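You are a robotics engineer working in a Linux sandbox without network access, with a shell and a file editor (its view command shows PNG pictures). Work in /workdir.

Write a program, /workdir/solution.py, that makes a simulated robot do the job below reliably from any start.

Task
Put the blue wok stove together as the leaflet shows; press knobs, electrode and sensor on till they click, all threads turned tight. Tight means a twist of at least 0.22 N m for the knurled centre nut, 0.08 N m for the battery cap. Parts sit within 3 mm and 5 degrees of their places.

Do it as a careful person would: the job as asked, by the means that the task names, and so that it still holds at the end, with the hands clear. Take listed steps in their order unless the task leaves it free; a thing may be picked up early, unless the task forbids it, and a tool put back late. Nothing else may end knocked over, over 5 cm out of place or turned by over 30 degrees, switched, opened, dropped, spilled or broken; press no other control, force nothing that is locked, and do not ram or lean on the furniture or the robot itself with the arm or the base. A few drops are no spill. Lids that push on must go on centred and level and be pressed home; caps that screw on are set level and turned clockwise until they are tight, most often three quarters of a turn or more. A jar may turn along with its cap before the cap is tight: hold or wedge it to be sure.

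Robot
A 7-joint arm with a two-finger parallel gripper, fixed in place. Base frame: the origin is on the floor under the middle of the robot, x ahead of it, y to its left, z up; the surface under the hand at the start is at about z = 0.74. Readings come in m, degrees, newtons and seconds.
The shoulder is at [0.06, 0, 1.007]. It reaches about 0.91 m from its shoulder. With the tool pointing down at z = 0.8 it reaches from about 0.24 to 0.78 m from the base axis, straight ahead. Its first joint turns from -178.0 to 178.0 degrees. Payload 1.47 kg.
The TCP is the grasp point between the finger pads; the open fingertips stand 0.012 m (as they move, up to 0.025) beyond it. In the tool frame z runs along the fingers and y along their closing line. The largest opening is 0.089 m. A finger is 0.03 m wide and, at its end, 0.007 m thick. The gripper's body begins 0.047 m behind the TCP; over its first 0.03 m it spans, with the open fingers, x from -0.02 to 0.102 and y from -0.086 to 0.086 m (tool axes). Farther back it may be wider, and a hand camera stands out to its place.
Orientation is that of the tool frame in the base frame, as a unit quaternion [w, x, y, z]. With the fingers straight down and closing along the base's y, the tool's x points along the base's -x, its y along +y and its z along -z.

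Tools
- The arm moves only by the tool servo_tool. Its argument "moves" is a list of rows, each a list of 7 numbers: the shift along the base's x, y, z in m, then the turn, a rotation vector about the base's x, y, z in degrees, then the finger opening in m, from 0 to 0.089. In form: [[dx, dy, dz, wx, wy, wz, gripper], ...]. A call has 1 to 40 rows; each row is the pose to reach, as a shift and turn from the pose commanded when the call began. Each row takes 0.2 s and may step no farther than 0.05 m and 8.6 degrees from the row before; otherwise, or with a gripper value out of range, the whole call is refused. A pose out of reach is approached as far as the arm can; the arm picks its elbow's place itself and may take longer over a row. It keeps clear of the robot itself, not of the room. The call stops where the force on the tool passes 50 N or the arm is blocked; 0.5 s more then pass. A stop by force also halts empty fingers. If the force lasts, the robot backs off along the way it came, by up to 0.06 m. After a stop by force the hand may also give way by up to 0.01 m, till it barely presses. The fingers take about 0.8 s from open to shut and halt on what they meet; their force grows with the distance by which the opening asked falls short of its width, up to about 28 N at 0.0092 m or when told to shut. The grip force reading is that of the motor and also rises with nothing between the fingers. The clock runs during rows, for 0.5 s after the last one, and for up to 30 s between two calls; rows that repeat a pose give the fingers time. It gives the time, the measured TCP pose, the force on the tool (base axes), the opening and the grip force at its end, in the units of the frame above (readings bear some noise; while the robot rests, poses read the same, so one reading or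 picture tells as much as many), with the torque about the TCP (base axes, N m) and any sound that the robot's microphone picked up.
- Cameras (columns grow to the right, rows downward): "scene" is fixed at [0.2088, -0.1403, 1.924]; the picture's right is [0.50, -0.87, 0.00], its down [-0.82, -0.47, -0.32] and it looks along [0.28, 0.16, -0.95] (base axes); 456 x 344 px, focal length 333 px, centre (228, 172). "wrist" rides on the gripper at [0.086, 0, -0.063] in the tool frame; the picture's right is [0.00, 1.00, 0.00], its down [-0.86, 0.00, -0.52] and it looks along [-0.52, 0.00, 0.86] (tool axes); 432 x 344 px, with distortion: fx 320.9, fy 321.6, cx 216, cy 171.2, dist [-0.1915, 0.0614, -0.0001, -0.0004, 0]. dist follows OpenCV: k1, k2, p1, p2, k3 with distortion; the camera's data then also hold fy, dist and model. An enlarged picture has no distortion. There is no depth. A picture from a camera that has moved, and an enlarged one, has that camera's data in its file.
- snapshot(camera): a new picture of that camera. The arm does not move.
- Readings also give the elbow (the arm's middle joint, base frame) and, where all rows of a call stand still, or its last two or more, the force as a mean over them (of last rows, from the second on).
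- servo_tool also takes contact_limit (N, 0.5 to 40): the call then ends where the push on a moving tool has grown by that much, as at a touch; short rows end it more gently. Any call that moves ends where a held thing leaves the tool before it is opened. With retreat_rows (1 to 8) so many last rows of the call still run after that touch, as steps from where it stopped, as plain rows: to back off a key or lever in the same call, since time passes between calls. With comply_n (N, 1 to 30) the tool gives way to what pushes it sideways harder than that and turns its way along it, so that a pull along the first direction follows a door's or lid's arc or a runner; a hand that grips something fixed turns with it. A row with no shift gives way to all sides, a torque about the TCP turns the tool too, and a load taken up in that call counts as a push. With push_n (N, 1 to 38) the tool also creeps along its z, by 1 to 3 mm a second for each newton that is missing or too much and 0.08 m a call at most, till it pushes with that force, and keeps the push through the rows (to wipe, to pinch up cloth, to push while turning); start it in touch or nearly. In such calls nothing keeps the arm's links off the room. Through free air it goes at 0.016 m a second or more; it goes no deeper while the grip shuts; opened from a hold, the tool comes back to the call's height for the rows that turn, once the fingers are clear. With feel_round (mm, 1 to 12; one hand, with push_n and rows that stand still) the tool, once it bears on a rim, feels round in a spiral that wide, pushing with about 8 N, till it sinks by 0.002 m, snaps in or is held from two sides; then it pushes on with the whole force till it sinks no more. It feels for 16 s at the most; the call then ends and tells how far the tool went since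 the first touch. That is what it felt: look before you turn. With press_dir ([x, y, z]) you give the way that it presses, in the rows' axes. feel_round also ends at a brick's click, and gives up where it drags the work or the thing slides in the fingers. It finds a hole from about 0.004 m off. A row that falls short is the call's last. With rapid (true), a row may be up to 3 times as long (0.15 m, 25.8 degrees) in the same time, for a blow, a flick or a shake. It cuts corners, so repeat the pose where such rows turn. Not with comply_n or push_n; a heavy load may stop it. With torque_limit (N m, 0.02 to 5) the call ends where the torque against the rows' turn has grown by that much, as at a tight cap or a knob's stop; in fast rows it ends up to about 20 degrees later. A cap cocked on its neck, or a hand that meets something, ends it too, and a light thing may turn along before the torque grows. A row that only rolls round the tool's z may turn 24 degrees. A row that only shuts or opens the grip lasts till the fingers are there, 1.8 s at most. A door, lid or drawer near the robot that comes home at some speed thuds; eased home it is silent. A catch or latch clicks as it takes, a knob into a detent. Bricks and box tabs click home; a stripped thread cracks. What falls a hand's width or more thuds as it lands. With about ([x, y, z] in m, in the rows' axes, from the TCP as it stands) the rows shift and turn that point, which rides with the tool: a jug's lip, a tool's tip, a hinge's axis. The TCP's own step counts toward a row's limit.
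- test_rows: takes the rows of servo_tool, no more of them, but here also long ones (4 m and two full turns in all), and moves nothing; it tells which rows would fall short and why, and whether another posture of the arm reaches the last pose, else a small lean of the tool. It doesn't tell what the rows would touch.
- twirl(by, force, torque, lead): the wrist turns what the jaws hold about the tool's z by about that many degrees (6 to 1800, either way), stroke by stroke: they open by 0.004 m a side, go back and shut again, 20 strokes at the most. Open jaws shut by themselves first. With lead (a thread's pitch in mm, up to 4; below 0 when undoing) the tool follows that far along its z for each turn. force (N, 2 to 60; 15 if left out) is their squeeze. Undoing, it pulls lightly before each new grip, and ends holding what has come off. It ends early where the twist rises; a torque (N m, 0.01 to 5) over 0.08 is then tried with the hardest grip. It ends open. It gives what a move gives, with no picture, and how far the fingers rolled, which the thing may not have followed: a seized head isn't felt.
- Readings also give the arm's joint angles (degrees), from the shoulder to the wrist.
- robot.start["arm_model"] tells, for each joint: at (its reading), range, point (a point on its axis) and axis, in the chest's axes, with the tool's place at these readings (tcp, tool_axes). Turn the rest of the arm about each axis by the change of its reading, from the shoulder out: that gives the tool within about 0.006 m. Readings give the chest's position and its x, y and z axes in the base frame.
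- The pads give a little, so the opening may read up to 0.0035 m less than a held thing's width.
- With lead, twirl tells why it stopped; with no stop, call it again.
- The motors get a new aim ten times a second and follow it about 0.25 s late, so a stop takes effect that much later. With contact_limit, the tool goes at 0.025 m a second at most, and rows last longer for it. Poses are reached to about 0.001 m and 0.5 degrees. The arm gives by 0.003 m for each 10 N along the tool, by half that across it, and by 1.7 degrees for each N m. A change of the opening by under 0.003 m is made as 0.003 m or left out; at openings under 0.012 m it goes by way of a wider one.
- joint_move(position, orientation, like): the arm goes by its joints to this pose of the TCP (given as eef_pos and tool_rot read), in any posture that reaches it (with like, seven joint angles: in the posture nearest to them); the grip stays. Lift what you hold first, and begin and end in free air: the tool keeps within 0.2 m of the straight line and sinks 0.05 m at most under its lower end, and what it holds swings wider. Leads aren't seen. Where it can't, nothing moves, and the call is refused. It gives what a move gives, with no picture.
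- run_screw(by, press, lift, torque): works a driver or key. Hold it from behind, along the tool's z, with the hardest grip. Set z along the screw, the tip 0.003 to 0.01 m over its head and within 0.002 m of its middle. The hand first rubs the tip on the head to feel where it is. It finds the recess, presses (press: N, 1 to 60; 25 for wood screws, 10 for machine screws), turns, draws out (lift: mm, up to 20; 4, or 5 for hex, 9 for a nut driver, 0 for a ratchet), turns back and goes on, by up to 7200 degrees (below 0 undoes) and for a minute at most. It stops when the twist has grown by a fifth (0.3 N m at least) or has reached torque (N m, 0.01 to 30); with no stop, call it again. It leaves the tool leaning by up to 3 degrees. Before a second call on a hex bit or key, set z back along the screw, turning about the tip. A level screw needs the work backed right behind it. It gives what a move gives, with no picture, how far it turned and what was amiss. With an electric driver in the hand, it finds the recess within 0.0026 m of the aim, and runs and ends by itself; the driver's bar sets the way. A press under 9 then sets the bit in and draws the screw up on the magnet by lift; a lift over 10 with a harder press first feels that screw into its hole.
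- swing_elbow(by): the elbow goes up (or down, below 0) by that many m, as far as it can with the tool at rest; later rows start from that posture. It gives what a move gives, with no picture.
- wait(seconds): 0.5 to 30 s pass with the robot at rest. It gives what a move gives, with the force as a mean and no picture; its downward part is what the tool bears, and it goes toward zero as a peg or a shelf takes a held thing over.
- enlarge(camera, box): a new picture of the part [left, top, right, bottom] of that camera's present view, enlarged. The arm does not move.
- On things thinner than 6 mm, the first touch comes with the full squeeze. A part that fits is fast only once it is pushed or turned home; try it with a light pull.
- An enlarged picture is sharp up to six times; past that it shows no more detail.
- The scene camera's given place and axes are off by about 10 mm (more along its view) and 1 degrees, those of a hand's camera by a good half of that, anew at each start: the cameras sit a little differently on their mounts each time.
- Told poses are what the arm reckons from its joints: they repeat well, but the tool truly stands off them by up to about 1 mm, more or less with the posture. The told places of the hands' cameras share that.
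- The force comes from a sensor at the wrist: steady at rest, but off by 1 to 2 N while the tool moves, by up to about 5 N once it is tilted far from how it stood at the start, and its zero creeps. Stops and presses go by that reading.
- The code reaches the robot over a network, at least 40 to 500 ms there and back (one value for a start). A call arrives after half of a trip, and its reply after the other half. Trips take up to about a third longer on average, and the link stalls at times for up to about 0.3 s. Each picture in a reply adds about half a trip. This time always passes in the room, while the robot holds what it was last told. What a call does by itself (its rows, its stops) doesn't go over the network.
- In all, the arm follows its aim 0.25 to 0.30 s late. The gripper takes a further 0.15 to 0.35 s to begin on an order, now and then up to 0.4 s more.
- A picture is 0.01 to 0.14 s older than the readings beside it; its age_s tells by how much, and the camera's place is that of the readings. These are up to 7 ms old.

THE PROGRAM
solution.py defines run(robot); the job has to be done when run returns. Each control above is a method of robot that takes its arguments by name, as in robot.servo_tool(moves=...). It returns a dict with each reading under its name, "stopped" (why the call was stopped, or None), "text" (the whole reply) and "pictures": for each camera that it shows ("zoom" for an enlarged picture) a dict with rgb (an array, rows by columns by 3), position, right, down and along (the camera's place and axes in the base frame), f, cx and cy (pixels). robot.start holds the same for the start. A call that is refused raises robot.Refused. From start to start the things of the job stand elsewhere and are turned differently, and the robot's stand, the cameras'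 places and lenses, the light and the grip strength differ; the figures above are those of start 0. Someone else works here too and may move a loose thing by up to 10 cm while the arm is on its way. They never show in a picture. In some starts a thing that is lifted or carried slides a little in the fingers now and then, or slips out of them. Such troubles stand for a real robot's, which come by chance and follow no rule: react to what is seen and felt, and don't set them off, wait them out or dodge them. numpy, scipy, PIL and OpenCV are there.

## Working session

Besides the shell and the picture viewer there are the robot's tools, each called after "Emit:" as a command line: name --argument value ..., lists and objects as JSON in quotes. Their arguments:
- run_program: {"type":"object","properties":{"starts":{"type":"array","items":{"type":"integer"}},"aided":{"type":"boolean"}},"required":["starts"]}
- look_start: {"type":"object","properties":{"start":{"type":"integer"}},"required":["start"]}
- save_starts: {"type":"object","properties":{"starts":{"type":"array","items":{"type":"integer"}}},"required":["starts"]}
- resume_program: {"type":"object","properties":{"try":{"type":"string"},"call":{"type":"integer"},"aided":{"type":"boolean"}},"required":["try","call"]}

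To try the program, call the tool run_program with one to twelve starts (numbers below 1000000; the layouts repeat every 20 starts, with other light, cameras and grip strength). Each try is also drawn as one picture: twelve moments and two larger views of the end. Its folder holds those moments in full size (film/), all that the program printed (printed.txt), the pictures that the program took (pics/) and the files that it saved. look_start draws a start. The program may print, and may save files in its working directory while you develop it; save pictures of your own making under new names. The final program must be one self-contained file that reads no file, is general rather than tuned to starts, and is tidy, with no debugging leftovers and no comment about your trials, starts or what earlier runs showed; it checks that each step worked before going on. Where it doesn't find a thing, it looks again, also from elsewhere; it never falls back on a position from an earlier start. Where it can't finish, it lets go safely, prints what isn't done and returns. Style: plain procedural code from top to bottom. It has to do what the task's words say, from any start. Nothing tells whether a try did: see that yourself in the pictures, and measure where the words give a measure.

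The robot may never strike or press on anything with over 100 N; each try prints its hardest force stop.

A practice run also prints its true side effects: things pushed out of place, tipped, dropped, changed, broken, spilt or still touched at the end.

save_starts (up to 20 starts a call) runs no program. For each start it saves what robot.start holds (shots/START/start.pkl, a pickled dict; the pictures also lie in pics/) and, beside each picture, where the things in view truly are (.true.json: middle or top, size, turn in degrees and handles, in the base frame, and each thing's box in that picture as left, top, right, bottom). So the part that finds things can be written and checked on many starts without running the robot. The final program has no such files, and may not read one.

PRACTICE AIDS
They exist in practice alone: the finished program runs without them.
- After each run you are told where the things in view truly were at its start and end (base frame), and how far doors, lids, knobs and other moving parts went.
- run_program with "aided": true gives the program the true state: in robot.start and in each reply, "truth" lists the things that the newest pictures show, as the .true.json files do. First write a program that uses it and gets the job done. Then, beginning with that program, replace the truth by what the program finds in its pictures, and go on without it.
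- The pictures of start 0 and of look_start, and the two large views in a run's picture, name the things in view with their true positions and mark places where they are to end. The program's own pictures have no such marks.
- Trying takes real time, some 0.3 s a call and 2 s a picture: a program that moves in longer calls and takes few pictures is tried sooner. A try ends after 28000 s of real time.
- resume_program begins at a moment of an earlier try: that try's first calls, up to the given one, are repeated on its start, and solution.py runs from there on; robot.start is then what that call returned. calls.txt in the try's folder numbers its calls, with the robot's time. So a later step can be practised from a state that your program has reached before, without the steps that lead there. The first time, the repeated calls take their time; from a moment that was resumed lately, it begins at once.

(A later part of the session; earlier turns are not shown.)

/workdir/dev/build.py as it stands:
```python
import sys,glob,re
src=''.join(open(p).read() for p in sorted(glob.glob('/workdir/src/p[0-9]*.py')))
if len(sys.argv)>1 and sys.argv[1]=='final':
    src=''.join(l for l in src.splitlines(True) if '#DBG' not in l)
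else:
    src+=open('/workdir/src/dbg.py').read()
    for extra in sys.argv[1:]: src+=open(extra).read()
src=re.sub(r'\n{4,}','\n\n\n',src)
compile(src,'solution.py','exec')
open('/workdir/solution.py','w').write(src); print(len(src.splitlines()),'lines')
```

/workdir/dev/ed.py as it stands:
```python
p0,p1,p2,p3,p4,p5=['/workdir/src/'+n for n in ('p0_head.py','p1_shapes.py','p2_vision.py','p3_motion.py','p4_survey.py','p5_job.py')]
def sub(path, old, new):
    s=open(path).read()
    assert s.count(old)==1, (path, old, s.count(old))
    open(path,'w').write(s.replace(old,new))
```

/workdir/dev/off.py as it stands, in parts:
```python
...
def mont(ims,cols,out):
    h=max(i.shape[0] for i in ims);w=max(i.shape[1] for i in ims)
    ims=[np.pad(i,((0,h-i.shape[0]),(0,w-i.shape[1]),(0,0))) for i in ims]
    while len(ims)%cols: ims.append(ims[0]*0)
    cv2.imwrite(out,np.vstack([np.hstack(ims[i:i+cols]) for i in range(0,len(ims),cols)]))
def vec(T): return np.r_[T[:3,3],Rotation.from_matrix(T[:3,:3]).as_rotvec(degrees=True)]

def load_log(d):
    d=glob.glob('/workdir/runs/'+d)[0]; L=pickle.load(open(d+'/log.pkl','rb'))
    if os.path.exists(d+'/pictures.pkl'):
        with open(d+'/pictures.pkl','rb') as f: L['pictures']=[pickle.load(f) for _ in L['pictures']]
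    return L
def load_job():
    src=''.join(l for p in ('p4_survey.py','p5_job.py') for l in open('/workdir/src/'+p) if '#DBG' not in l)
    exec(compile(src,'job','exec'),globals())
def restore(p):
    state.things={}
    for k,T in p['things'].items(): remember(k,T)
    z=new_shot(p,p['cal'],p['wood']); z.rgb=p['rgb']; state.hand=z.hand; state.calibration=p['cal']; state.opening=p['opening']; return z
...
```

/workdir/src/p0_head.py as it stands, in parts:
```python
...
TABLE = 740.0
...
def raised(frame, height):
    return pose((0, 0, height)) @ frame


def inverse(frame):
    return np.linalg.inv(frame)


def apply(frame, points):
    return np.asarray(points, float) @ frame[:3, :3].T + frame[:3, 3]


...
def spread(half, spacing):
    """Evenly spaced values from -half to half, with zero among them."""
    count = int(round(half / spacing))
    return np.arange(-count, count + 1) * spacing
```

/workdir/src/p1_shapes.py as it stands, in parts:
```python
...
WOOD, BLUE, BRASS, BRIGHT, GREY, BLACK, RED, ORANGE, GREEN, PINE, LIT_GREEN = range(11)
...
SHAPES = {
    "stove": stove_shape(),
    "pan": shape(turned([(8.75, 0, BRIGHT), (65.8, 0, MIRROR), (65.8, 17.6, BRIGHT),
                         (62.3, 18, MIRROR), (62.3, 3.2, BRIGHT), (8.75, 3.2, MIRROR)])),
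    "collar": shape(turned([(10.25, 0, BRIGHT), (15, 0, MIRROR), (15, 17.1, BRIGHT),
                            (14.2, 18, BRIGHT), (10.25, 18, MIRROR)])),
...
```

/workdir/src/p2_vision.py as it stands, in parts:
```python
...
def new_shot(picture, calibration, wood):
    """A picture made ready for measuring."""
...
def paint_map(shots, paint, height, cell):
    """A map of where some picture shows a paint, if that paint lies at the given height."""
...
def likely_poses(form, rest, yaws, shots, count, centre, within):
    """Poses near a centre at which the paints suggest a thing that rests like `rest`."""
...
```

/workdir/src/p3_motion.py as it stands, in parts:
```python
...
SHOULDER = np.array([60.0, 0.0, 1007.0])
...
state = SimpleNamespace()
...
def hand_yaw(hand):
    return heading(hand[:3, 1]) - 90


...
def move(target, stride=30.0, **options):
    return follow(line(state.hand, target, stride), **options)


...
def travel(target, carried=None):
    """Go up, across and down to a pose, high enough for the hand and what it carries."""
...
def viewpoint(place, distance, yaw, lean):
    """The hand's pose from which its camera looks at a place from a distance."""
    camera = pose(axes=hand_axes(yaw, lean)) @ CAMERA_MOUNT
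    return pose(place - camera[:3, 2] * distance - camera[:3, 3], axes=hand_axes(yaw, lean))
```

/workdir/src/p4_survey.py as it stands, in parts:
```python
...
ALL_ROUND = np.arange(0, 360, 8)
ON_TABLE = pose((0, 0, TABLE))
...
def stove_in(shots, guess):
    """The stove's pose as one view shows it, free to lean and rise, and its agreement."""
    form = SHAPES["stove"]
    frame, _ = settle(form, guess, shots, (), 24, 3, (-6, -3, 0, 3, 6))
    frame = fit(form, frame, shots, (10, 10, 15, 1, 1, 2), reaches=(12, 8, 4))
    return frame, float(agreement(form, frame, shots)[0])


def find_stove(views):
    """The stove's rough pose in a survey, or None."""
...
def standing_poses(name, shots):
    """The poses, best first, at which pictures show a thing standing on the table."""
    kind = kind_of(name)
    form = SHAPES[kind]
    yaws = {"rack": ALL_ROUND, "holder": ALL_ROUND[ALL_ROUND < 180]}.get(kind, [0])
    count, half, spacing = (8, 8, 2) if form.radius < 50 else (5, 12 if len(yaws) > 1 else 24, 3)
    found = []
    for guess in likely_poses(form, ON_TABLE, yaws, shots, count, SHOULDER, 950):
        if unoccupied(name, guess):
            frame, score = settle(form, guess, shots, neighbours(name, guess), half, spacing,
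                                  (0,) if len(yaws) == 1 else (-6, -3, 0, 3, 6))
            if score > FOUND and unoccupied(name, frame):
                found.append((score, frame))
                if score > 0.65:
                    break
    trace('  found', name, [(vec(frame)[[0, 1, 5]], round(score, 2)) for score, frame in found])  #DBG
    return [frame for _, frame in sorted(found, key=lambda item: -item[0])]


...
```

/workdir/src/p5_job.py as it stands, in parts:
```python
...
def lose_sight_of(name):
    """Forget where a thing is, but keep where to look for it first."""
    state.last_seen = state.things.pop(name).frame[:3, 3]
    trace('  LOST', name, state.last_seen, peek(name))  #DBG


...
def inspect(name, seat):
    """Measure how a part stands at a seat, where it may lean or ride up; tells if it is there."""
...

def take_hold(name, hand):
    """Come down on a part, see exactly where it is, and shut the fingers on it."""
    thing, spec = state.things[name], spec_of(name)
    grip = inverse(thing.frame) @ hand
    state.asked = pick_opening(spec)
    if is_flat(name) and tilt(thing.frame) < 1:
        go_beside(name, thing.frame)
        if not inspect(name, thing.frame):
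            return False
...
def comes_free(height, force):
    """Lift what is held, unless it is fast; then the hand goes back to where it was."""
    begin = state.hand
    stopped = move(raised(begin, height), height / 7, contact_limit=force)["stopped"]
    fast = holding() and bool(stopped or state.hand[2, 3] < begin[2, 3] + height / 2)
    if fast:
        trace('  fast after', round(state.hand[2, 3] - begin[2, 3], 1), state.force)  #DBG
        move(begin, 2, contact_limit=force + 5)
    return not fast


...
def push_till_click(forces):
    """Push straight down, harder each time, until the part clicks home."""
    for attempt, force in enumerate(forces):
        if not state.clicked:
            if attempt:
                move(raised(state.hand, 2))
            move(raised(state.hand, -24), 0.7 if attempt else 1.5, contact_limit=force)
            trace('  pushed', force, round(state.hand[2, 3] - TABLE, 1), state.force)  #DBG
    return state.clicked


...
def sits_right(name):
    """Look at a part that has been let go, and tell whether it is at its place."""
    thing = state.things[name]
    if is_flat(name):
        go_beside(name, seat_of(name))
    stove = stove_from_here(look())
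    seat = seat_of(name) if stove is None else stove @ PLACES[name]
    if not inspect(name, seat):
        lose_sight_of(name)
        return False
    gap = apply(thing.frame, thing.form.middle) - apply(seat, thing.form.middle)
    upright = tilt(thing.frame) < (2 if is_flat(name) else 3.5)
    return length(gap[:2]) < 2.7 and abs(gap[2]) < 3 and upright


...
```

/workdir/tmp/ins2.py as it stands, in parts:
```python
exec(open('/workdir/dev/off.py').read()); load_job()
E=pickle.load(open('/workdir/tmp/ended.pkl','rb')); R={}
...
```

View /workdir/tmp/a.png

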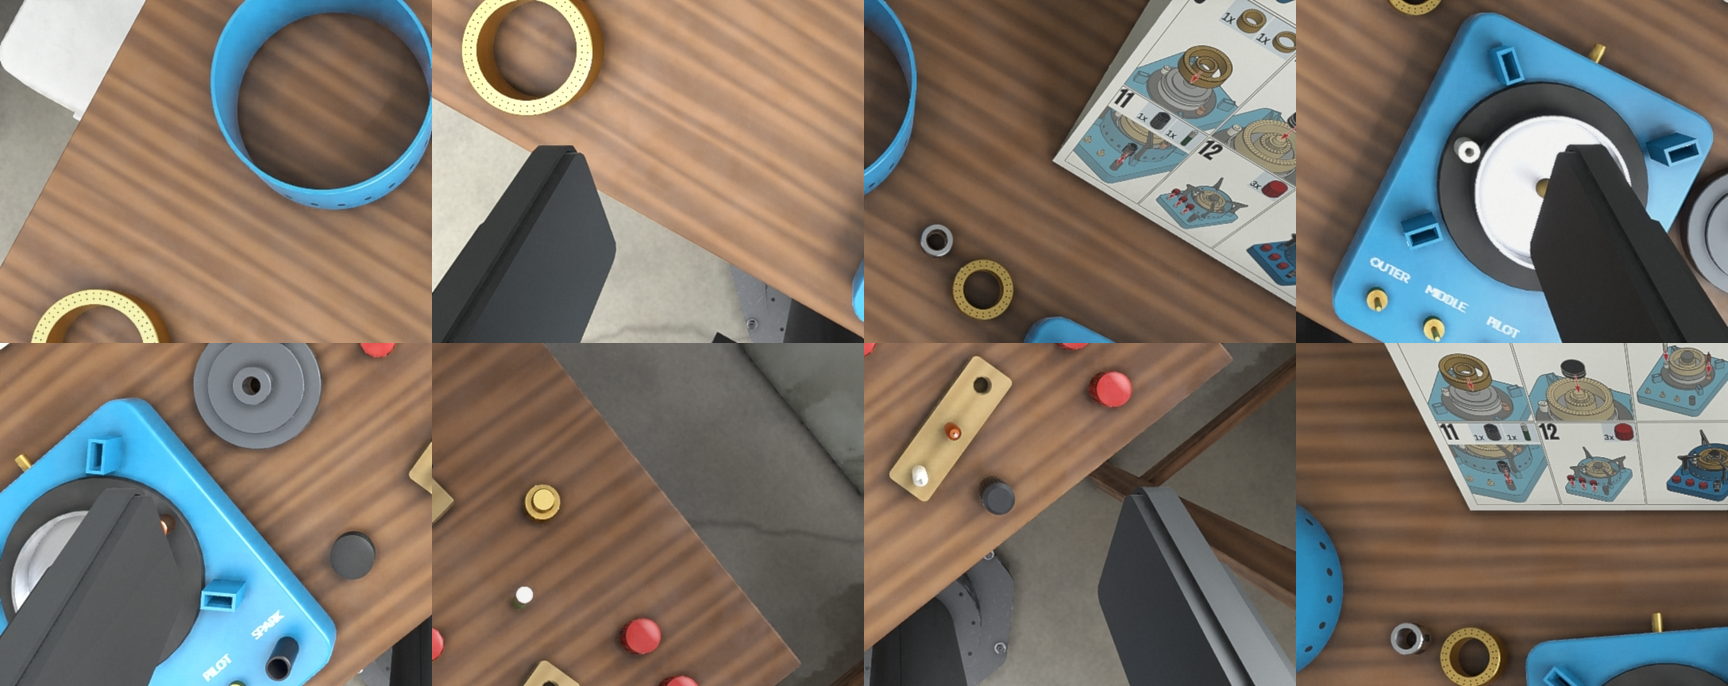

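```bash
cd /workdir && python3 - <<'EOF'
exec(open('/workdir/dev/ed.py').read())
sub(p5, '''    for attempt, force in enumerate(forces):
        if not state.clicked:
            if attempt:
                move(raised(state.hand, 2))
            move(raised(state.hand, -24), 0.7 if attempt else 1.5, contact_limit=force)
''', '''    begin = state.hand
    for attempt, force in enumerate(forces):
        if not state.clicked:
            if attempt:
                move(raised(begin, 2), 5)
            move(raised(begin, -32), 0.9 if attempt else 1.5, contact_limit=force)
''')
sub(p5, '''    if not inspect(name, seat):
        lose_sight_of(name)
        return False
    gap =''', '''    if not (inspect(name, seat) or inspect_from_behind(name, seat)):
        lose_sight_of(name)
        return False
    gap =''')
sub(p5, '''def take_hold(name, hand):''', '''def inspect_from_behind(name, seat):
    """Take a second look at a part, from the other side."""
    middle = apply(seat, state.things[name].form.middle)
    hands = [viewpoint(middle, 250, hand_yaw(state.hand) + angle, 0) for angle in (180, 120, -120)]
    hand = next(filter(reachable, hands), None)
    return hand is not None and travel(hand) and inspect(name, seat)


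def take_hold(name, hand):''')
sub(p4, '''    found = []
    for guess in likely_poses(form, ON_TABLE, yaws, shots, count, SHOULDER, 950):
''', '''    guesses = likely_poses(form, ON_TABLE, yaws, shots, count, SHOULDER, 950)
    if state.last_seen is not None:
        guesses = likely_poses(form, ON_TABLE, yaws, shots, 4, state.last_seen, 140) + guesses
    found = []
    for guess in guesses:
''')
exec(open('/workdir/dev/off.py').read()); load_job()
L=load_log('029_start75')
i=[k[0] for k in L['kept'] if k[1]=='collar hover'][0]
shots=[restore(L['pictures'][n]) for n in range(i+1,i+5)]
state.last_seen=np.array([527.,256,740])
print([vec(g)[:2] for g in likely_poses(SHAPES['collar'],ON_TABLE,[0],shots,8,state.last_seen,140)], [vec(f)[:2] for f in standing_poses('collar',shots)])
EOF
grep -h "found" runs/0{18,21,28,29}_*/trace.txt | grep -v knob | grep -E "\), \(array" | cut -c1-200 | head -20; head -32 runs/029_start81/trace.txt | grep -E "rack|support" | cut -c1-200;  head -12 runs/028_start71/trace.txt | cut -c1-160
```

```text
[array([618.04, 258.  ]), array([600.04, 274.  ]), array([430.04, 174.  ]), array([474.04, 174.  ]), array([498.04, 176.  ]), array([468.04, 210.  ]), array([542.04, 280.  ]), array([452.04, 186.  ])] [array([617.19, 257.23])]
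  found rack [(array([ 584.95, -349.24,  172.36]), 0.54), (array([ 375.34, -331.62,   -2.15]), 0.4)]
  found rack [(array([ 593.18, -313.53,  177.75]), 0.58), (array([ 433.14, -298.61,   -9.93]), 0.43)]
  found rack [(array([ 577.13, -307.95, -175.04]), 0.48), (array([   5.26, -497.07,  -89.79]), 0.44)]
  found rack [(array([ 223.62, -614.67,  119.67]), 0.55), (array([-321.94, -294.83,   32.44]), 0.4)]
  found rack [(array([ 708.78, -401.42,  152.22]), 0.46), (array([ 425.01, -369.59,   13.68]), 0.43)]
  found rack [(array([ 589.85, -345.94,  178.28]), 0.53), (array([ 485.85, -325.64,  171.11]), 0.37), (array([  23.95, -495.17,   89.41]), 0.4)]
  found shield [(array([ 831.65, -165.59,    0.  ]), 0.56), (array([ 835.75, -168.28,    0.  ]), 0.88)]
  found rack [(array([ 653.84, -329.08,  148.92]), 0.5), (array([ 405.59, -301.31,    1.92]), 0.37)]
  found rack [(array([ 592.12, -316.79,  177.86]), 0.55), (array([ 433.24, -302.28,  -12.11]), 0.41)]
  found rack [(array([ 708.98, -400.84,  152.23]), 0.46), (array([   3.8 , -552.48,   90.24]), 0.51)]
  found rack [(array([ 708.98, -400.84,  152.23]), 0.46), (array([   3.8 , -552.48,   90.24]), 0.51)]
  found support 1 [  55.1  -557.47   88.61] 0.0
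  found support 2 [  19.12 -559.32   88.27] 0.0
  found support 3 [ -16.38 -558.75   88.51] 0.0
  found support 4 [ -55.2  -557.26   91.89] 0.05
  found support 1 [ 773.54 -373.54  -27.74] 0.46
  found support 2 [ 756.65 -405.45  -27.41] 0.47
  found support 3 [ 739.91 -437.35  -27.62] 0.5
  found support 4 [ 723.28 -469.17  -27.78] 0.52
stove [ 463.57 -347.86  735.15   -0.38   -0.06  -28.48] 0.19243813445286653
stove [ 465.2  -346.7   733.09   -0.17   -0.84   89.77] 0.13863927186270555
stove [ 468.49 -346.81  718.81    3.94   -0.03 -170.78] 0.058982173931405014
stove [ 462.   -348.28  737.3    -0.27    0.41  -45.39] 0.7217962702352947
  view [ 462.04 -348.28  737.33   -0.26    0.38  -45.39] 0.7104209364768231
  view [ 459.8  -351.71  736.25   -0.41    0.16  -45.44] 0.7179584602549945
  view [ 463.79 -344.65  737.4     0.16   -0.1   -45.39] 0.6684417168894713
  view [ 445.55 -341.91  731.82    0.03    0.39  -45.25] 0.7336925521485349
  view [ 455.18 -347.45  731.66   -0.4     0.05  -45.26] 0.7296003668907055
  view [ 460.59 -338.33  731.98   -0.13   -0.45  -45.29] 0.6626362107789677
  view [ 451.36 -332.54  732.21    0.38   -0.3   -45.27] 0.7285386374263741
calibrated [ 2.6   9.06 -3.16 -0.3  -0.2  -0.31] [ 2.9   8.12 -3.01 -0.43 -0.25 -0.33] [ 453.2 -340.   740.     0.     0.   -45.1] [0.71]
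```

```bash
cd /workdir && cat > tmp/st71.py <<'EOF'
exec(open('/workdir/dev/off.py').read()); load_job()
L=load_log('028_start71'); P=L['pictures']; wood=P[-1]['wood']
views=[[new_shot(p,np.eye(4),wood) for p in P[i:i+4]] for i in range(0,16,4)]
shots=sum(views,[]); form=SHAPES['stove']
print([vec(g)[[0,1,5]] for g in likely_poses(form,ON_TABLE,ALL_ROUND,shots,3,SHOULDER,850)])
m=paint_map(shots,BLUE,TABLE+40,2); k=paint_map(shots,BLACK,TABLE+45,2)
im=(np.dstack([m,k*.6,k*.6])*255).astype(np.uint8)[150:550,350:750]
mont([cv2.resize(im,(432,343))]+[p['rgb'][:,:,::-1] for p in P[4:11]],4,'tmp/a.png')
EOF
python3 tmp/st71.py
```

```text
[array([ 464.41, -341.75,  -32.  ]), array([ 465.82, -351.01,   80.  ]), array([ 467.23, -338.97, -168.  ])]
```

View /workdir/tmp/a.png

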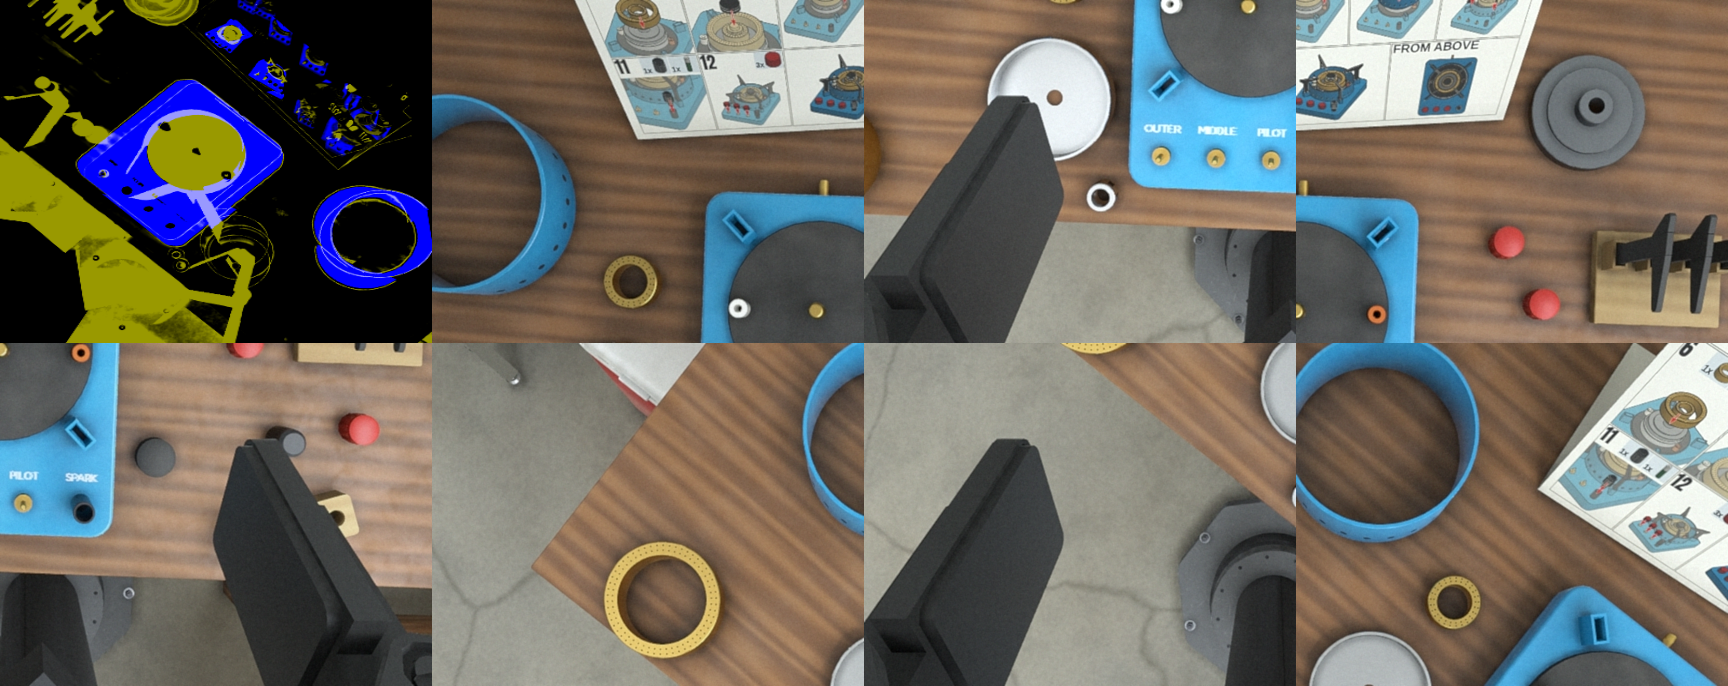

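```bash
cd /workdir && python3 - <<'EOF'
exec(open('/workdir/dev/ed.py').read())
sub(p4, '''24, 3, (-6, -3, 0, 3, 6))
    frame = fit''', '''24, 3, spread(21, 3))
    frame = fit''')
EOF
cat > tmp/st.py <<'EOF'
exec(open('/workdir/dev/off.py').read()); load_job()
for d in sorted(glob.glob('runs/02[89]_*')):
    if not os.path.exists(d+'/log.pkl'): continue
    P=load_log(os.path.basename(d))['pictures']; wood=P[-1]['wood']; T=P[-1]['things']['stove']
    views=[[new_shot(p,np.eye(4),wood) for p in P[i:i+4]] for i in range(0,16,4)]
    g=likely_poses(SHAPES['stove'],ON_TABLE,ALL_ROUND,sum(views,[]),1,SHOULDER,850)[0]
    f=find_stove(views)
    print(d[-2:], round(vec(inverse(T)@g)[5]), None if f is None else np.round(vec(inverse(T)@f)[[0,1,5]]).astype(int).tolist(), end=' | ')
EOF
python3 tmp/st.py
```

```text
61 -1 [0, 5, 0] | 62 1 [-5, -3, 0] | 63 1 [2, 3, 0] | 64 3 [-11, 4, 0] | 65 0 [0, 0, 0] | 66 3 [3, -6, 0] | 67 -1 [3, 4, 0] | 68 -3 [0, -8, 0] | 69 -1 [2, 4, 0] | 70 1 [-3, 2, -1] | 71 13 [12, 0, 0] | 72 -1 [-5, -2, 0] | 73 -6 [7, 0, 0] | 74 0 [0, 4, 0] | 75 -2 [-2, -4, 0] | 76 -3 [3, -3, 0] | 77 0 [2, -9, 0] | 78 -1 [-6, 3, -1] | 79 0 [-4, 1, 0] | 80 0 [2, 5, 1] | 81 -1 [0, 4, 0] | 82 1 [-2, -7, 0] | 90 1 [2, 9, 0] | 
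```

```bash
cd /workdir && python3 dev/build.py final && python3 dev/lint.py 100; wc -l solution.py; grep -n "DBG" solution.py | head; ls runs | tail -5
```

```text
1930 lines
undefined set()
state never read set() never set set()
1930 solution.py
029_start79
029_start80
029_start81
029_start82
029_start90
```

```bash
cd /workdir && sed -n 1,420p solution.py
```

```text
"""Puts the blue wok stove together as its leaflet shows.

Everything is measured with the wrist camera, by fitting models of the parts to its pictures.
Lengths are in mm and angles in degrees; a pose is a 4 x 4 matrix in the robot's base frame.
"""
from types import SimpleNamespace

import cv2
import numpy as np
from scipy.optimize import least_squares
from scipy.spatial import cKDTree
from scipy.spatial.transform import Rotation

TABLE = 740.0


# ---------------------------------------------------------------------------------------------
# Poses
# ---------------------------------------------------------------------------------------------

def turn(vector):
    """The rotation matrix of a rotation vector."""
    return Rotation.from_rotvec(vector, degrees=True).as_matrix()


def turn_between(a, b):
    """The rotation vector that takes the axes of pose a to those of pose b."""
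    return Rotation.from_matrix(b[:3, :3] @ a[:3, :3].T).as_rotvec(degrees=True)


def pose(place=(0, 0, 0), yaw=0.0, axes=np.eye(3)):
    """A pose at a place, with the given axes turned by yaw about the vertical."""
    matrix = np.eye(4)
    matrix[:3, :3] = turn([0, 0, yaw]) @ axes
    matrix[:3, 3] = place
    return matrix


def step(change):
    """The pose that shifts by change[:3] and turns by the rotation vector change[3:]."""
    return pose(change[:3], axes=turn(change[3:]))


def raised(frame, height):
    return pose((0, 0, height)) @ frame


def inverse(frame):
    return np.linalg.inv(frame)


def apply(frame, points):
    return np.asarray(points, float) @ frame[:3, :3].T + frame[:3, 3]


def length(vectors):
    return np.linalg.norm(vectors, axis=-1)


def wrap(angle):
    return (angle + 180) % 360 - 180


def heading(vector):
    return float(np.degrees(np.arctan2(vector[1], vector[0])))


def towards(angle):
    return np.array([np.cos(np.radians(angle)), np.sin(np.radians(angle)), 0.0])


def tilt(frame):
    """The angle between a pose's z axis and the vertical."""
    return float(np.degrees(np.arccos(np.clip(frame[2, 2], -1, 1))))


def grid(*ranges):
    """Every combination of the given values, one to a row."""
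    return np.stack(np.meshgrid(*ranges, indexing="ij"), -1).reshape(-1, len(ranges)).astype(float)


def spread(half, spacing):
    """Evenly spaced values from -half to half, with zero among them."""
    count = int(round(half / spacing))
    return np.arange(-count, count + 1) * spacing


# ---------------------------------------------------------------------------------------------
# Shapes: every thing is made of turned and extruded solids
# ---------------------------------------------------------------------------------------------

WOOD, BLUE, BRASS, BRIGHT, GREY, BLACK, RED, ORANGE, GREEN, PINE, LIT_GREEN = range(11)
MIRROR = -1
CELLS_PER_MM = 4
FLAT = np.array([[1.0, 0, 0], [0, 0, -1], [0, 1, 0]])


def section_map(outline):
    """A bitmap of what lies well inside an outline, and the place of its first cell."""
    corner = outline.min(0) - 1
    cells = (outline - corner) * CELLS_PER_MM
    bitmap = np.zeros(np.ceil(cells.max(0)[::-1]).astype(int) + 5, np.uint8)
    cv2.fillPoly(bitmap, [np.round(cells).astype(np.int32)], 1)
    return cv2.erode(bitmap, np.ones((5, 5), np.uint8)) > 0, corner


def sides_of(outline):
    """Start, end and outward normal of each side of an anticlockwise outline, and whether the
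    side begins at a sharp corner."""
    ends = np.roll(outline, -1, 0)
    along = (ends - outline) / length(ends - outline)[:, None]
    sharp = (along * np.roll(along, 1, 0)).sum(1) < np.cos(np.radians(28))
    return zip(outline, ends, along[:, ::-1] * [1, -1], sharp)


def points_between(a, b, spacing):
    count = max(1, round(float(length(b - a)) / spacing))
    return a + (b - a) * ((np.arange(count) + 0.5) / count)[:, None]


def circle(radius, height, count):
    """Points on a level circle round the z axis, and the outward direction at each."""
    out = np.array([towards(angle) for angle in (np.arange(count) + 0.5) * 360 / count])
    return out * radius + [0, 0, height], out


def turned(section, x=0.0, y=0.0):
    """A solid of revolution. Its section lists radius, height and the paint of the next side."""
    outline = np.array([corner[:2] for corner in section], float)
    edges, skin, walls = [], [], []
    for (a, b, normal, sharp), (_, _, paint) in zip(sides_of(outline), section):
        if max(a[0], b[0]) == 0:
            continue
        if sharp and a[0] > 1:
            points, out = circle(a[0], a[1], max(12, round(8 * a[0] ** 0.5)))
            edges += [[*p, -o[1], o[0], 0] for p, o in zip(points, out)]
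        if normal[0] > 0.5:
            walls += [[*p, *normal] for p in points_between(a, b, 2.5)]
        for radius, height in points_between(a, b, 6):
            points, out = circle(radius, height, max(8, round(radius * 0.8)))
            skin += [[*p, *(o[:2] * normal[0]), normal[1], paint] for p, o in zip(points, out)]
    return solid(pose((x, y, 0)), outline, None, edges, skin, walls)


def extruded(outline, thickness, paint, frame=np.eye(4), crisp=True):
    """A plate whose outline lies in the x-z plane of a frame; soft edges are not modelled."""
    outline = np.array(outline, float)
    half = thickness / 2
    edges, skin = [], []
    for a, b, normal, sharp in sides_of(outline):
        across = points_between(np.array([-half]), np.array([half]), 5)[:, 0]
        edges += [[u, y, v, -normal[1], 0, normal[0]]
                  for u, v in points_between(a, b, 3) for y in (-half, half)]
        edges += [[a[0], y, a[1], 0, 1, 0] for y in across if sharp]
        skin += [[u, y, v, normal[0], 0, normal[1], paint]
                 for u, v in points_between(a, b, 6) for y in across]
    spacing = 5 if np.ptp(outline, axis=0).max() < 120 else 10
    for u, v in grid(*[np.arange(low + spacing / 2, high, spacing)
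                       for low, high in zip(outline.min(0), outline.max(0))]):
        if cv2.pointPolygonTest(outline.astype(np.float32), (u, v), True) > 1.5:
            skin += [[u, side * half, v, 0, side, 0, paint] for side in (-1, 1)]
    return solid(frame, outline, half, edges if crisp else [], skin, [])


def solid(frame, outline, half, edges, skin, walls):
    bitmap, corner = section_map(outline)
    edges, skin = np.reshape(edges, (-1, 6)), np.reshape(skin, (-1, 7))
    for rows in (edges, skin):
        rows[:, :3], rows[:, 3:6] = apply(frame, rows[:, :3]), rows[:, 3:6] @ frame[:3, :3].T
    middle = (skin[:, :3].min(0) + skin[:, :3].max(0)) / 2
    return SimpleNamespace(frame=frame, bitmap=bitmap, corner=corner, half=half, edges=edges,
                           skin=skin, walls=np.reshape(walls, (-1, 4)), middle=middle,
                           radius=length(skin[:, :3] - middle).max() + 4)


def slab(x, y, z, paint, frame=np.eye(4), crisp=True, rounding=0.0):
    """A level block that spans the given ranges, with its upright corners rounded."""
    outline = [(cx + rounding * towards(angle)[0], cy + rounding * towards(angle)[1])
               for quarter, (cx, cy) in enumerate([
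                   (x[1] - rounding, -y[0] - rounding), (x[0] + rounding, -y[0] - rounding),
                   (x[0] + rounding, -y[1] + rounding), (x[1] - rounding, -y[1] + rounding)])
               for angle in 90 * quarter + np.linspace(0, 90, 5 if rounding else 1)]
    return extruded(outline, z[1] - z[0], paint, frame @ pose((0, 0, np.mean(z)), axes=FLAT), crisp)


def shape(*solids):
    """A thing made of solids, without the edges and skin that lie inside one of them."""
    edges = np.vstack([s.edges for s in solids])
    skin = np.vstack([s.skin for s in solids])
    covered = np.zeros(len(skin), bool)
    for s in solids:
        covered |= inside(s, skin[:, :3] + skin[:, 3:6])
    skin = skin[~covered]
    hull = np.vstack([skin[:, :3], edges[:, :3]])
    return SimpleNamespace(solids=solids, edges=edges, skin=skin, hull=hull,
                           middle=(hull.min(0) + hull.max(0)) / 2, height=hull[:, 2].max(),
                           radius=length(hull[:, :2]).max())


def inside(body, points):
    """Which of the points, given in the frame of its thing, lie inside a solid."""
    x, y, z = np.moveaxis(apply(inverse(body.frame), points), -1, 0)
    u = np.hypot(x, y) if body.half is None else x
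    rows, columns = body.bitmap.shape
    hit = body.bitmap[
        np.clip(np.round((z - body.corner[1]) * CELLS_PER_MM), 0, rows - 1).astype(int),
        np.clip(np.round((u - body.corner[0]) * CELLS_PER_MM), 0, columns - 1).astype(int)]
    return hit if body.half is None else hit & (np.abs(y) < body.half - 0.4)


def with_faint_rims(form):
    """A round thing with only a few points on its wider rims."""
    edges = form.edges[length(form.edges[:, :2]) > 5][::2]
    return SimpleNamespace(**{**vars(form), "edges": edges})


def probe_shape(paint):
    return shape(turned([(0, 0, MIRROR), (3, 0, MIRROR), (3, 11, paint), (6.5, 11, paint),
                         (6.5, 42, paint), (4, 46, MIRROR), (1.5, 46, MIRROR), (1.5, 56, MIRROR),
                         (0, 56, MIRROR)]))


def ring_shape(inner, outer, height, chamfer):
    return shape(turned([(inner, 0, BRASS), (outer, 0, MIRROR), (outer, height - chamfer, BRASS),
                         (outer - chamfer, height, BRASS), (inner, height, MIRROR)]))


SOCKETS = {"electrode": (0, 78), "sensor": (0, -78)}
VALVES = [(-155, 85), (-155, 29), (-155, -27)]
TUBE = (-155, -86)
SLOTS = [pose(114 * towards(angle), angle) for angle in (45, -45, 135, -135)]


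def stove_shape():
    """The stove's origin is on the table under its stud; x points to its back."""
    solids = [
        slab((-187, 120), (-120, 120), (0, 40), BLUE, crisp=False, rounding=22),
        turned([(0, 39, BLACK), (92.7, 39, BLACK), (92.7, 45.5, BLACK), (0, 45.5, BLACK)]),
        turned([(0, 44, MIRROR), (8, 44, MIRROR), (8, 90, MIRROR), (6, 93, MIRROR),
                (6, 101, MIRROR), (5, 103.4, BRASS), (0, 103.4, BRASS)]),
        turned([(8.75, 39, BLACK), (10.85, 39, BLACK), (10.85, 72, BLACK), (8.75, 72, BLACK)],
               *TUBE)]
    for (x, y), paint in zip(SOCKETS.values(), (BRIGHT, ORANGE)):
        solids.append(turned([(4.1, 44, paint), (9, 44, paint), (9, 63.5, paint),
                              (4.1, 63.5, MIRROR)], x, y))
    for x, y in VALVES:
        solids.append(turned([(0, 39, MIRROR), (9, 39, MIRROR), (9, 46, BRASS), (3, 46, MIRROR),
                              (3, 58, MIRROR), (2, 60, BRASS), (0, 60, BRASS)], x, y))
    for slot in SLOTS:
        block = slab((-14.7, 14.7), (-7.7, 7.7), (39, 66), BLUE, slot)
        mouth = slab((-12.1, 12.1), (-5.05, 5.05), (65, 66), BLUE, slot).edges
        block.edges = np.vstack([block.edges, mouth[mouth[:, 2] > 65.9]])
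        block.skin[block.skin[:, 5] > 0.5, 6] = MIRROR
        solids.append(block)
    return shape(*solids)


def leaflet_shape():
    """A folded card; its origin is the middle of its front foot and x points to its back."""
    outline = [(-212, 0), (212, 0), (212, 315), (-212, 315)]
    front = extruded(outline, 1, BRIGHT, step([0, 0, 0, 0, 30, 0]) @ pose(yaw=90))
    front.skin[front.skin[:, 2] > 70, 6] = MIRROR
    back = extruded(outline, 1, MIRROR, step([315, 0, 0, 0, -30, 0]) @ pose(yaw=90), crisp=False)
    return shape(front, back)


RACK_PLACES = [pose((0, y, 12)) for y in (-54, -18, 18, 54)]
HOLDER_PLACES = [pose((x, 0, 8)) for x in (-50, 0, 50)]

SHAPES = {
    "stove": stove_shape(),
    "pan": shape(turned([(8.75, 0, BRIGHT), (65.8, 0, MIRROR), (65.8, 17.6, BRIGHT),
                         (62.3, 18, MIRROR), (62.3, 3.2, BRIGHT), (8.75, 3.2, MIRROR)])),
    "collar": shape(turned([(10.25, 0, BRIGHT), (15, 0, MIRROR), (15, 17.1, BRIGHT),
                            (14.2, 18, BRIGHT), (10.25, 18, MIRROR)])),
    "burner": shape(turned([(8.5, 0, GREY), (60.75, 0, GREY), (60.75, 11, GREY), (45.5, 11, GREY),
                            (45.5, 15, GREY), (17.75, 15, GREY), (17.75, 27.7, GREY),
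                            (8.5, 28, MIRROR)])),
    "nut": shape(turned([(0, 0, BRASS), (16.8, 0, MIRROR), (16.8, 13, BRASS), (16.25, 14, BRASS),
                         (11, 14, MIRROR), (11, 19.5, BRASS), (9.5, 21, BRASS), (0, 21, BRASS)])),
    "small ring": ring_shape(19, 28, 20, 0.8),
    "large ring": ring_shape(47, 61, 26, 0.8),
    "burner cap": shape(turned([(0, 0, BLACK), (21, 0, BLACK), (21, 13, BLACK), (12, 15, BLACK),
                                (0, 16, BLACK)])),
    "electrode": probe_shape(BRIGHT),
    "sensor": probe_shape(ORANGE),
    "shield": shape(turned([(93.5, 0, BLUE), (97.6, 0, BLUE), (97.6, 59.7, BLUE),
                            (93.5, 60, BLUE)])),
    "support": shape(extruded([(-10, 0), (10, 0), (10, 77.5), (27, 95.5), (27, 101), (24, 102.7),
                               (10, 100), (-10, 98), (-57.5, 88.5), (-60.5, 86), (-60.5, 82.7),
                               (-57.5, 80.7), (-10, 78.5)], 6, BLACK)),
    "battery": shape(turned([(0, 0, BRIGHT), (7, 0, GREEN), (7, 34, MIRROR), (7, 49, BRIGHT),
                             (0, 50, BRIGHT)])),
    "battery cap": shape(turned([(0, 0, BLACK), (14.8, 0, BLACK), (14.8, 31, BLACK),
                                 (11, 34, BLACK), (0, 34, BLACK)])),
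    "knob": shape(turned([(0, 0, RED), (16.7, 0, RED), (16.7, 18.5, RED), (16, 19.7, RED),
                          (8, 21.5, RED), (0, 22, RED)])),
    "leaflet": leaflet_shape(),
    "holder": shape(slab((-71, 71), (-21.5, 21.5), (0, 19), PINE, rounding=5)),
    "rack": shape(slab((-71, 27), (-67, 67), (0, 12), PINE),
                  *[slab((-14.7, 14.7), (-7.7, 7.7), (-1, 22), PINE, place, crisp=False)
                    for place in RACK_PLACES]),
}


# These can topple. Lying on their sides, they show their long outlines far better than their rims.
SLENDER = ["electrode", "sensor", "battery", "battery cap"]
SHAPES.update({f"lying {name}": with_faint_rims(SHAPES[name]) for name in SLENDER})

# ---------------------------------------------------------------------------------------------
# The hand, as a few boxes in the tool frame
# ---------------------------------------------------------------------------------------------

CAMERA_MOUNT = pose((86.17, 0, -63.18),
                    axes=np.array([[0, -0.85582, -0.51728], [1, 0, 0], [0, -0.51728, 0.85582]]))


def fingertips(opening):
    """How far the fingertips stand beyond the TCP."""
    return float(np.sqrt(55 ** 2 - (opening / 2 - 8.95) ** 2) - 30.04)


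def finger_boxes(opening):
    """The low and high corners of the boxes that hold the two fingers."""
    tip, gap = fingertips(opening), opening / 2
    one = np.array([[[-16, gap, tip - 41], [16, gap + 7, tip]],
                    [[-9, gap, tip - 41], [9, gap + 14, tip - 6]],
                    [[-15, gap, tip - 71], [15, gap + 16, tip - 41]],
                    [[-8, gap, tip - 85], [8, gap + 45, tip - 50]]])
    other = one.copy()
    other[:, :, 1] = -one[:, ::-1, 1]
    return np.vstack([one, other])


BODY_BOXES = np.array([[[-24, -56, -100], [24, 56, -47]],
                       [[-40, -56, -260], [40, 56, -100]],
                       [[-56, -19, -126], [0, 19, -82]],
                       [[0, -22, -130], [106, 22, -60]]], float)


# ---------------------------------------------------------------------------------------------
# Pictures: what is seen of a thing, how well that agrees with a picture, and the best pose
# ---------------------------------------------------------------------------------------------

# Each paint's range of brightness, warmth and yellowness, measured from the table's wood.
PAINT_RANGES = np.array([
    [[-0.70, 0.40], [-0.15, 0.11], [-0.06, 0.05]],
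    [[-1.50, 0.90], [-2.00, -0.40], [-0.10, 0.90]],
    [[-0.35, 0.90], [-0.22, 0.35], [0.07, 0.35]],
    [[0.08, 2.00], [-0.36, -0.12], [-0.05, 0.09]],
    [[-0.75, 0.50], [-0.36, -0.16], [-0.05, 0.06]],
    [[-3.00, 0.08], [-0.36, -0.11], [-0.06, 0.09]],
    [[-1.60, 0.60], [-0.10, 0.60], [-0.90, -0.12]],
    [[-1.60, 0.50], [0.13, 1.00], [-0.16, 0.16]],
    [[-1.60, -0.20], [-0.40, 0.15], [0.16, 0.90]],
    [[-0.80, 0.70], [-0.18, 0.22], [0.05, 0.26]],
    [[-0.70, 0.50], [-0.45, -0.12], [0.27, 0.90]]], np.float32)
PAINT_SOFTNESS = np.array([0.25, 0.06, 0.04], np.float32)


def tints(rgb):
    """Brightness, warmth and yellowness of colours."""
    red, green, blue = np.moveaxis(np.log(np.asarray(rgb, np.float32) + 8), -1, 0)
    return np.stack([(red + green + blue) / 3, (red - blue) / 2, green - (red + blue) / 2], -1)


def wood_tint(pictures):
    """The usual tint of the table top in some pictures of it."""
    values = np.vstack([tints(cv2.blur(picture["rgb"], (5, 5))[::4, ::4]).reshape(-1, 3)
                        for picture in pictures])
    brown = (values[:, 1] > 0.14) & (values[:, 1] < 0.45) & (np.abs(values[:, 2]) < 0.08)
    return np.median(values[brown & (values[:, 0] > 4.2)], 0)


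def paint_odds(rgb, wood):
    """For every pixel and paint, from 0 to 255: how well the one suits the other."""
    values = tints(rgb) - wood
    odds = np.empty((len(PAINT_RANGES), *rgb.shape[:2]), np.uint8)
    for paint, (low, high) in enumerate(np.swapaxes(PAINT_RANGES, 1, 2)):
        depth = np.clip(np.minimum(values - low, high - values) / PAINT_SOFTNESS + 0.5, 0, 1)
        odds[paint] = 255 * depth[..., 0] * depth[..., 1] * depth[..., 2]
    glare = rgb[..., :2].min(-1) > 235
    odds[BRASS, glare] = np.maximum(odds[BRASS, glare], 180)
    odds[GREEN] = np.maximum(odds[GREEN], odds[LIT_GREEN])
    return odds


def told_camera(picture):
    u, _, v = np.linalg.svd(np.array([picture["right"], picture["down"], picture["along"]]).T)
    return pose(np.array(picture["position"]) * 1000, axes=u @ v)


def new_shot(picture, calibration, wood):
    """A picture made ready for measuring."""
    told = told_camera(picture)
    rgb = picture["rgb"].astype(np.float32)
    soft = cv2.GaussianBlur(rgb, (0, 0), 0.9)
    dx, dy = (cv2.Sobel(soft, cv2.CV_32F, *order) / 8 for order in ((1, 0), (0, 1)))
    xx, yy, xy = (cv2.GaussianBlur((a * b).sum(2), (0, 0), 1.0)
                  for a, b in ((dx, dx), (dy, dy), (dx, dy)))
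    noise = float(np.sqrt(np.percentile(xx + yy, 30)))
    grain = np.dstack([xx - yy, 2 * xy]) / (xx + yy + (2.5 + 2 * noise) ** 2)[..., None]
    return SimpleNamespace(told=told, camera=told @ calibration, f=picture["f"], soft=soft,
                           centre=np.array([picture["cx"], picture["cy"]]) - 0.5, grain=grain,
                           size=np.array(rgb.shape[1::-1]), noise=noise,
                           paints=paint_odds(soft, wood), hand=told @ inverse(CAMERA_MOUNT),
                           opening=picture.get("opening"))


def project(shot, points):
    seen = apply(inverse(shot.camera), points)
    return seen[..., :2] / np.maximum(seen[..., 2:], 1) * shot.f + shot.centre


def in_picture(shot, pixels, margin=3):
    return ((pixels > margin) & (pixels < shot.size - 1 - margin)).all(-1)


def sample(image, pixels):
    """The values of an image at an array (rows, columns, 2) of places."""
```

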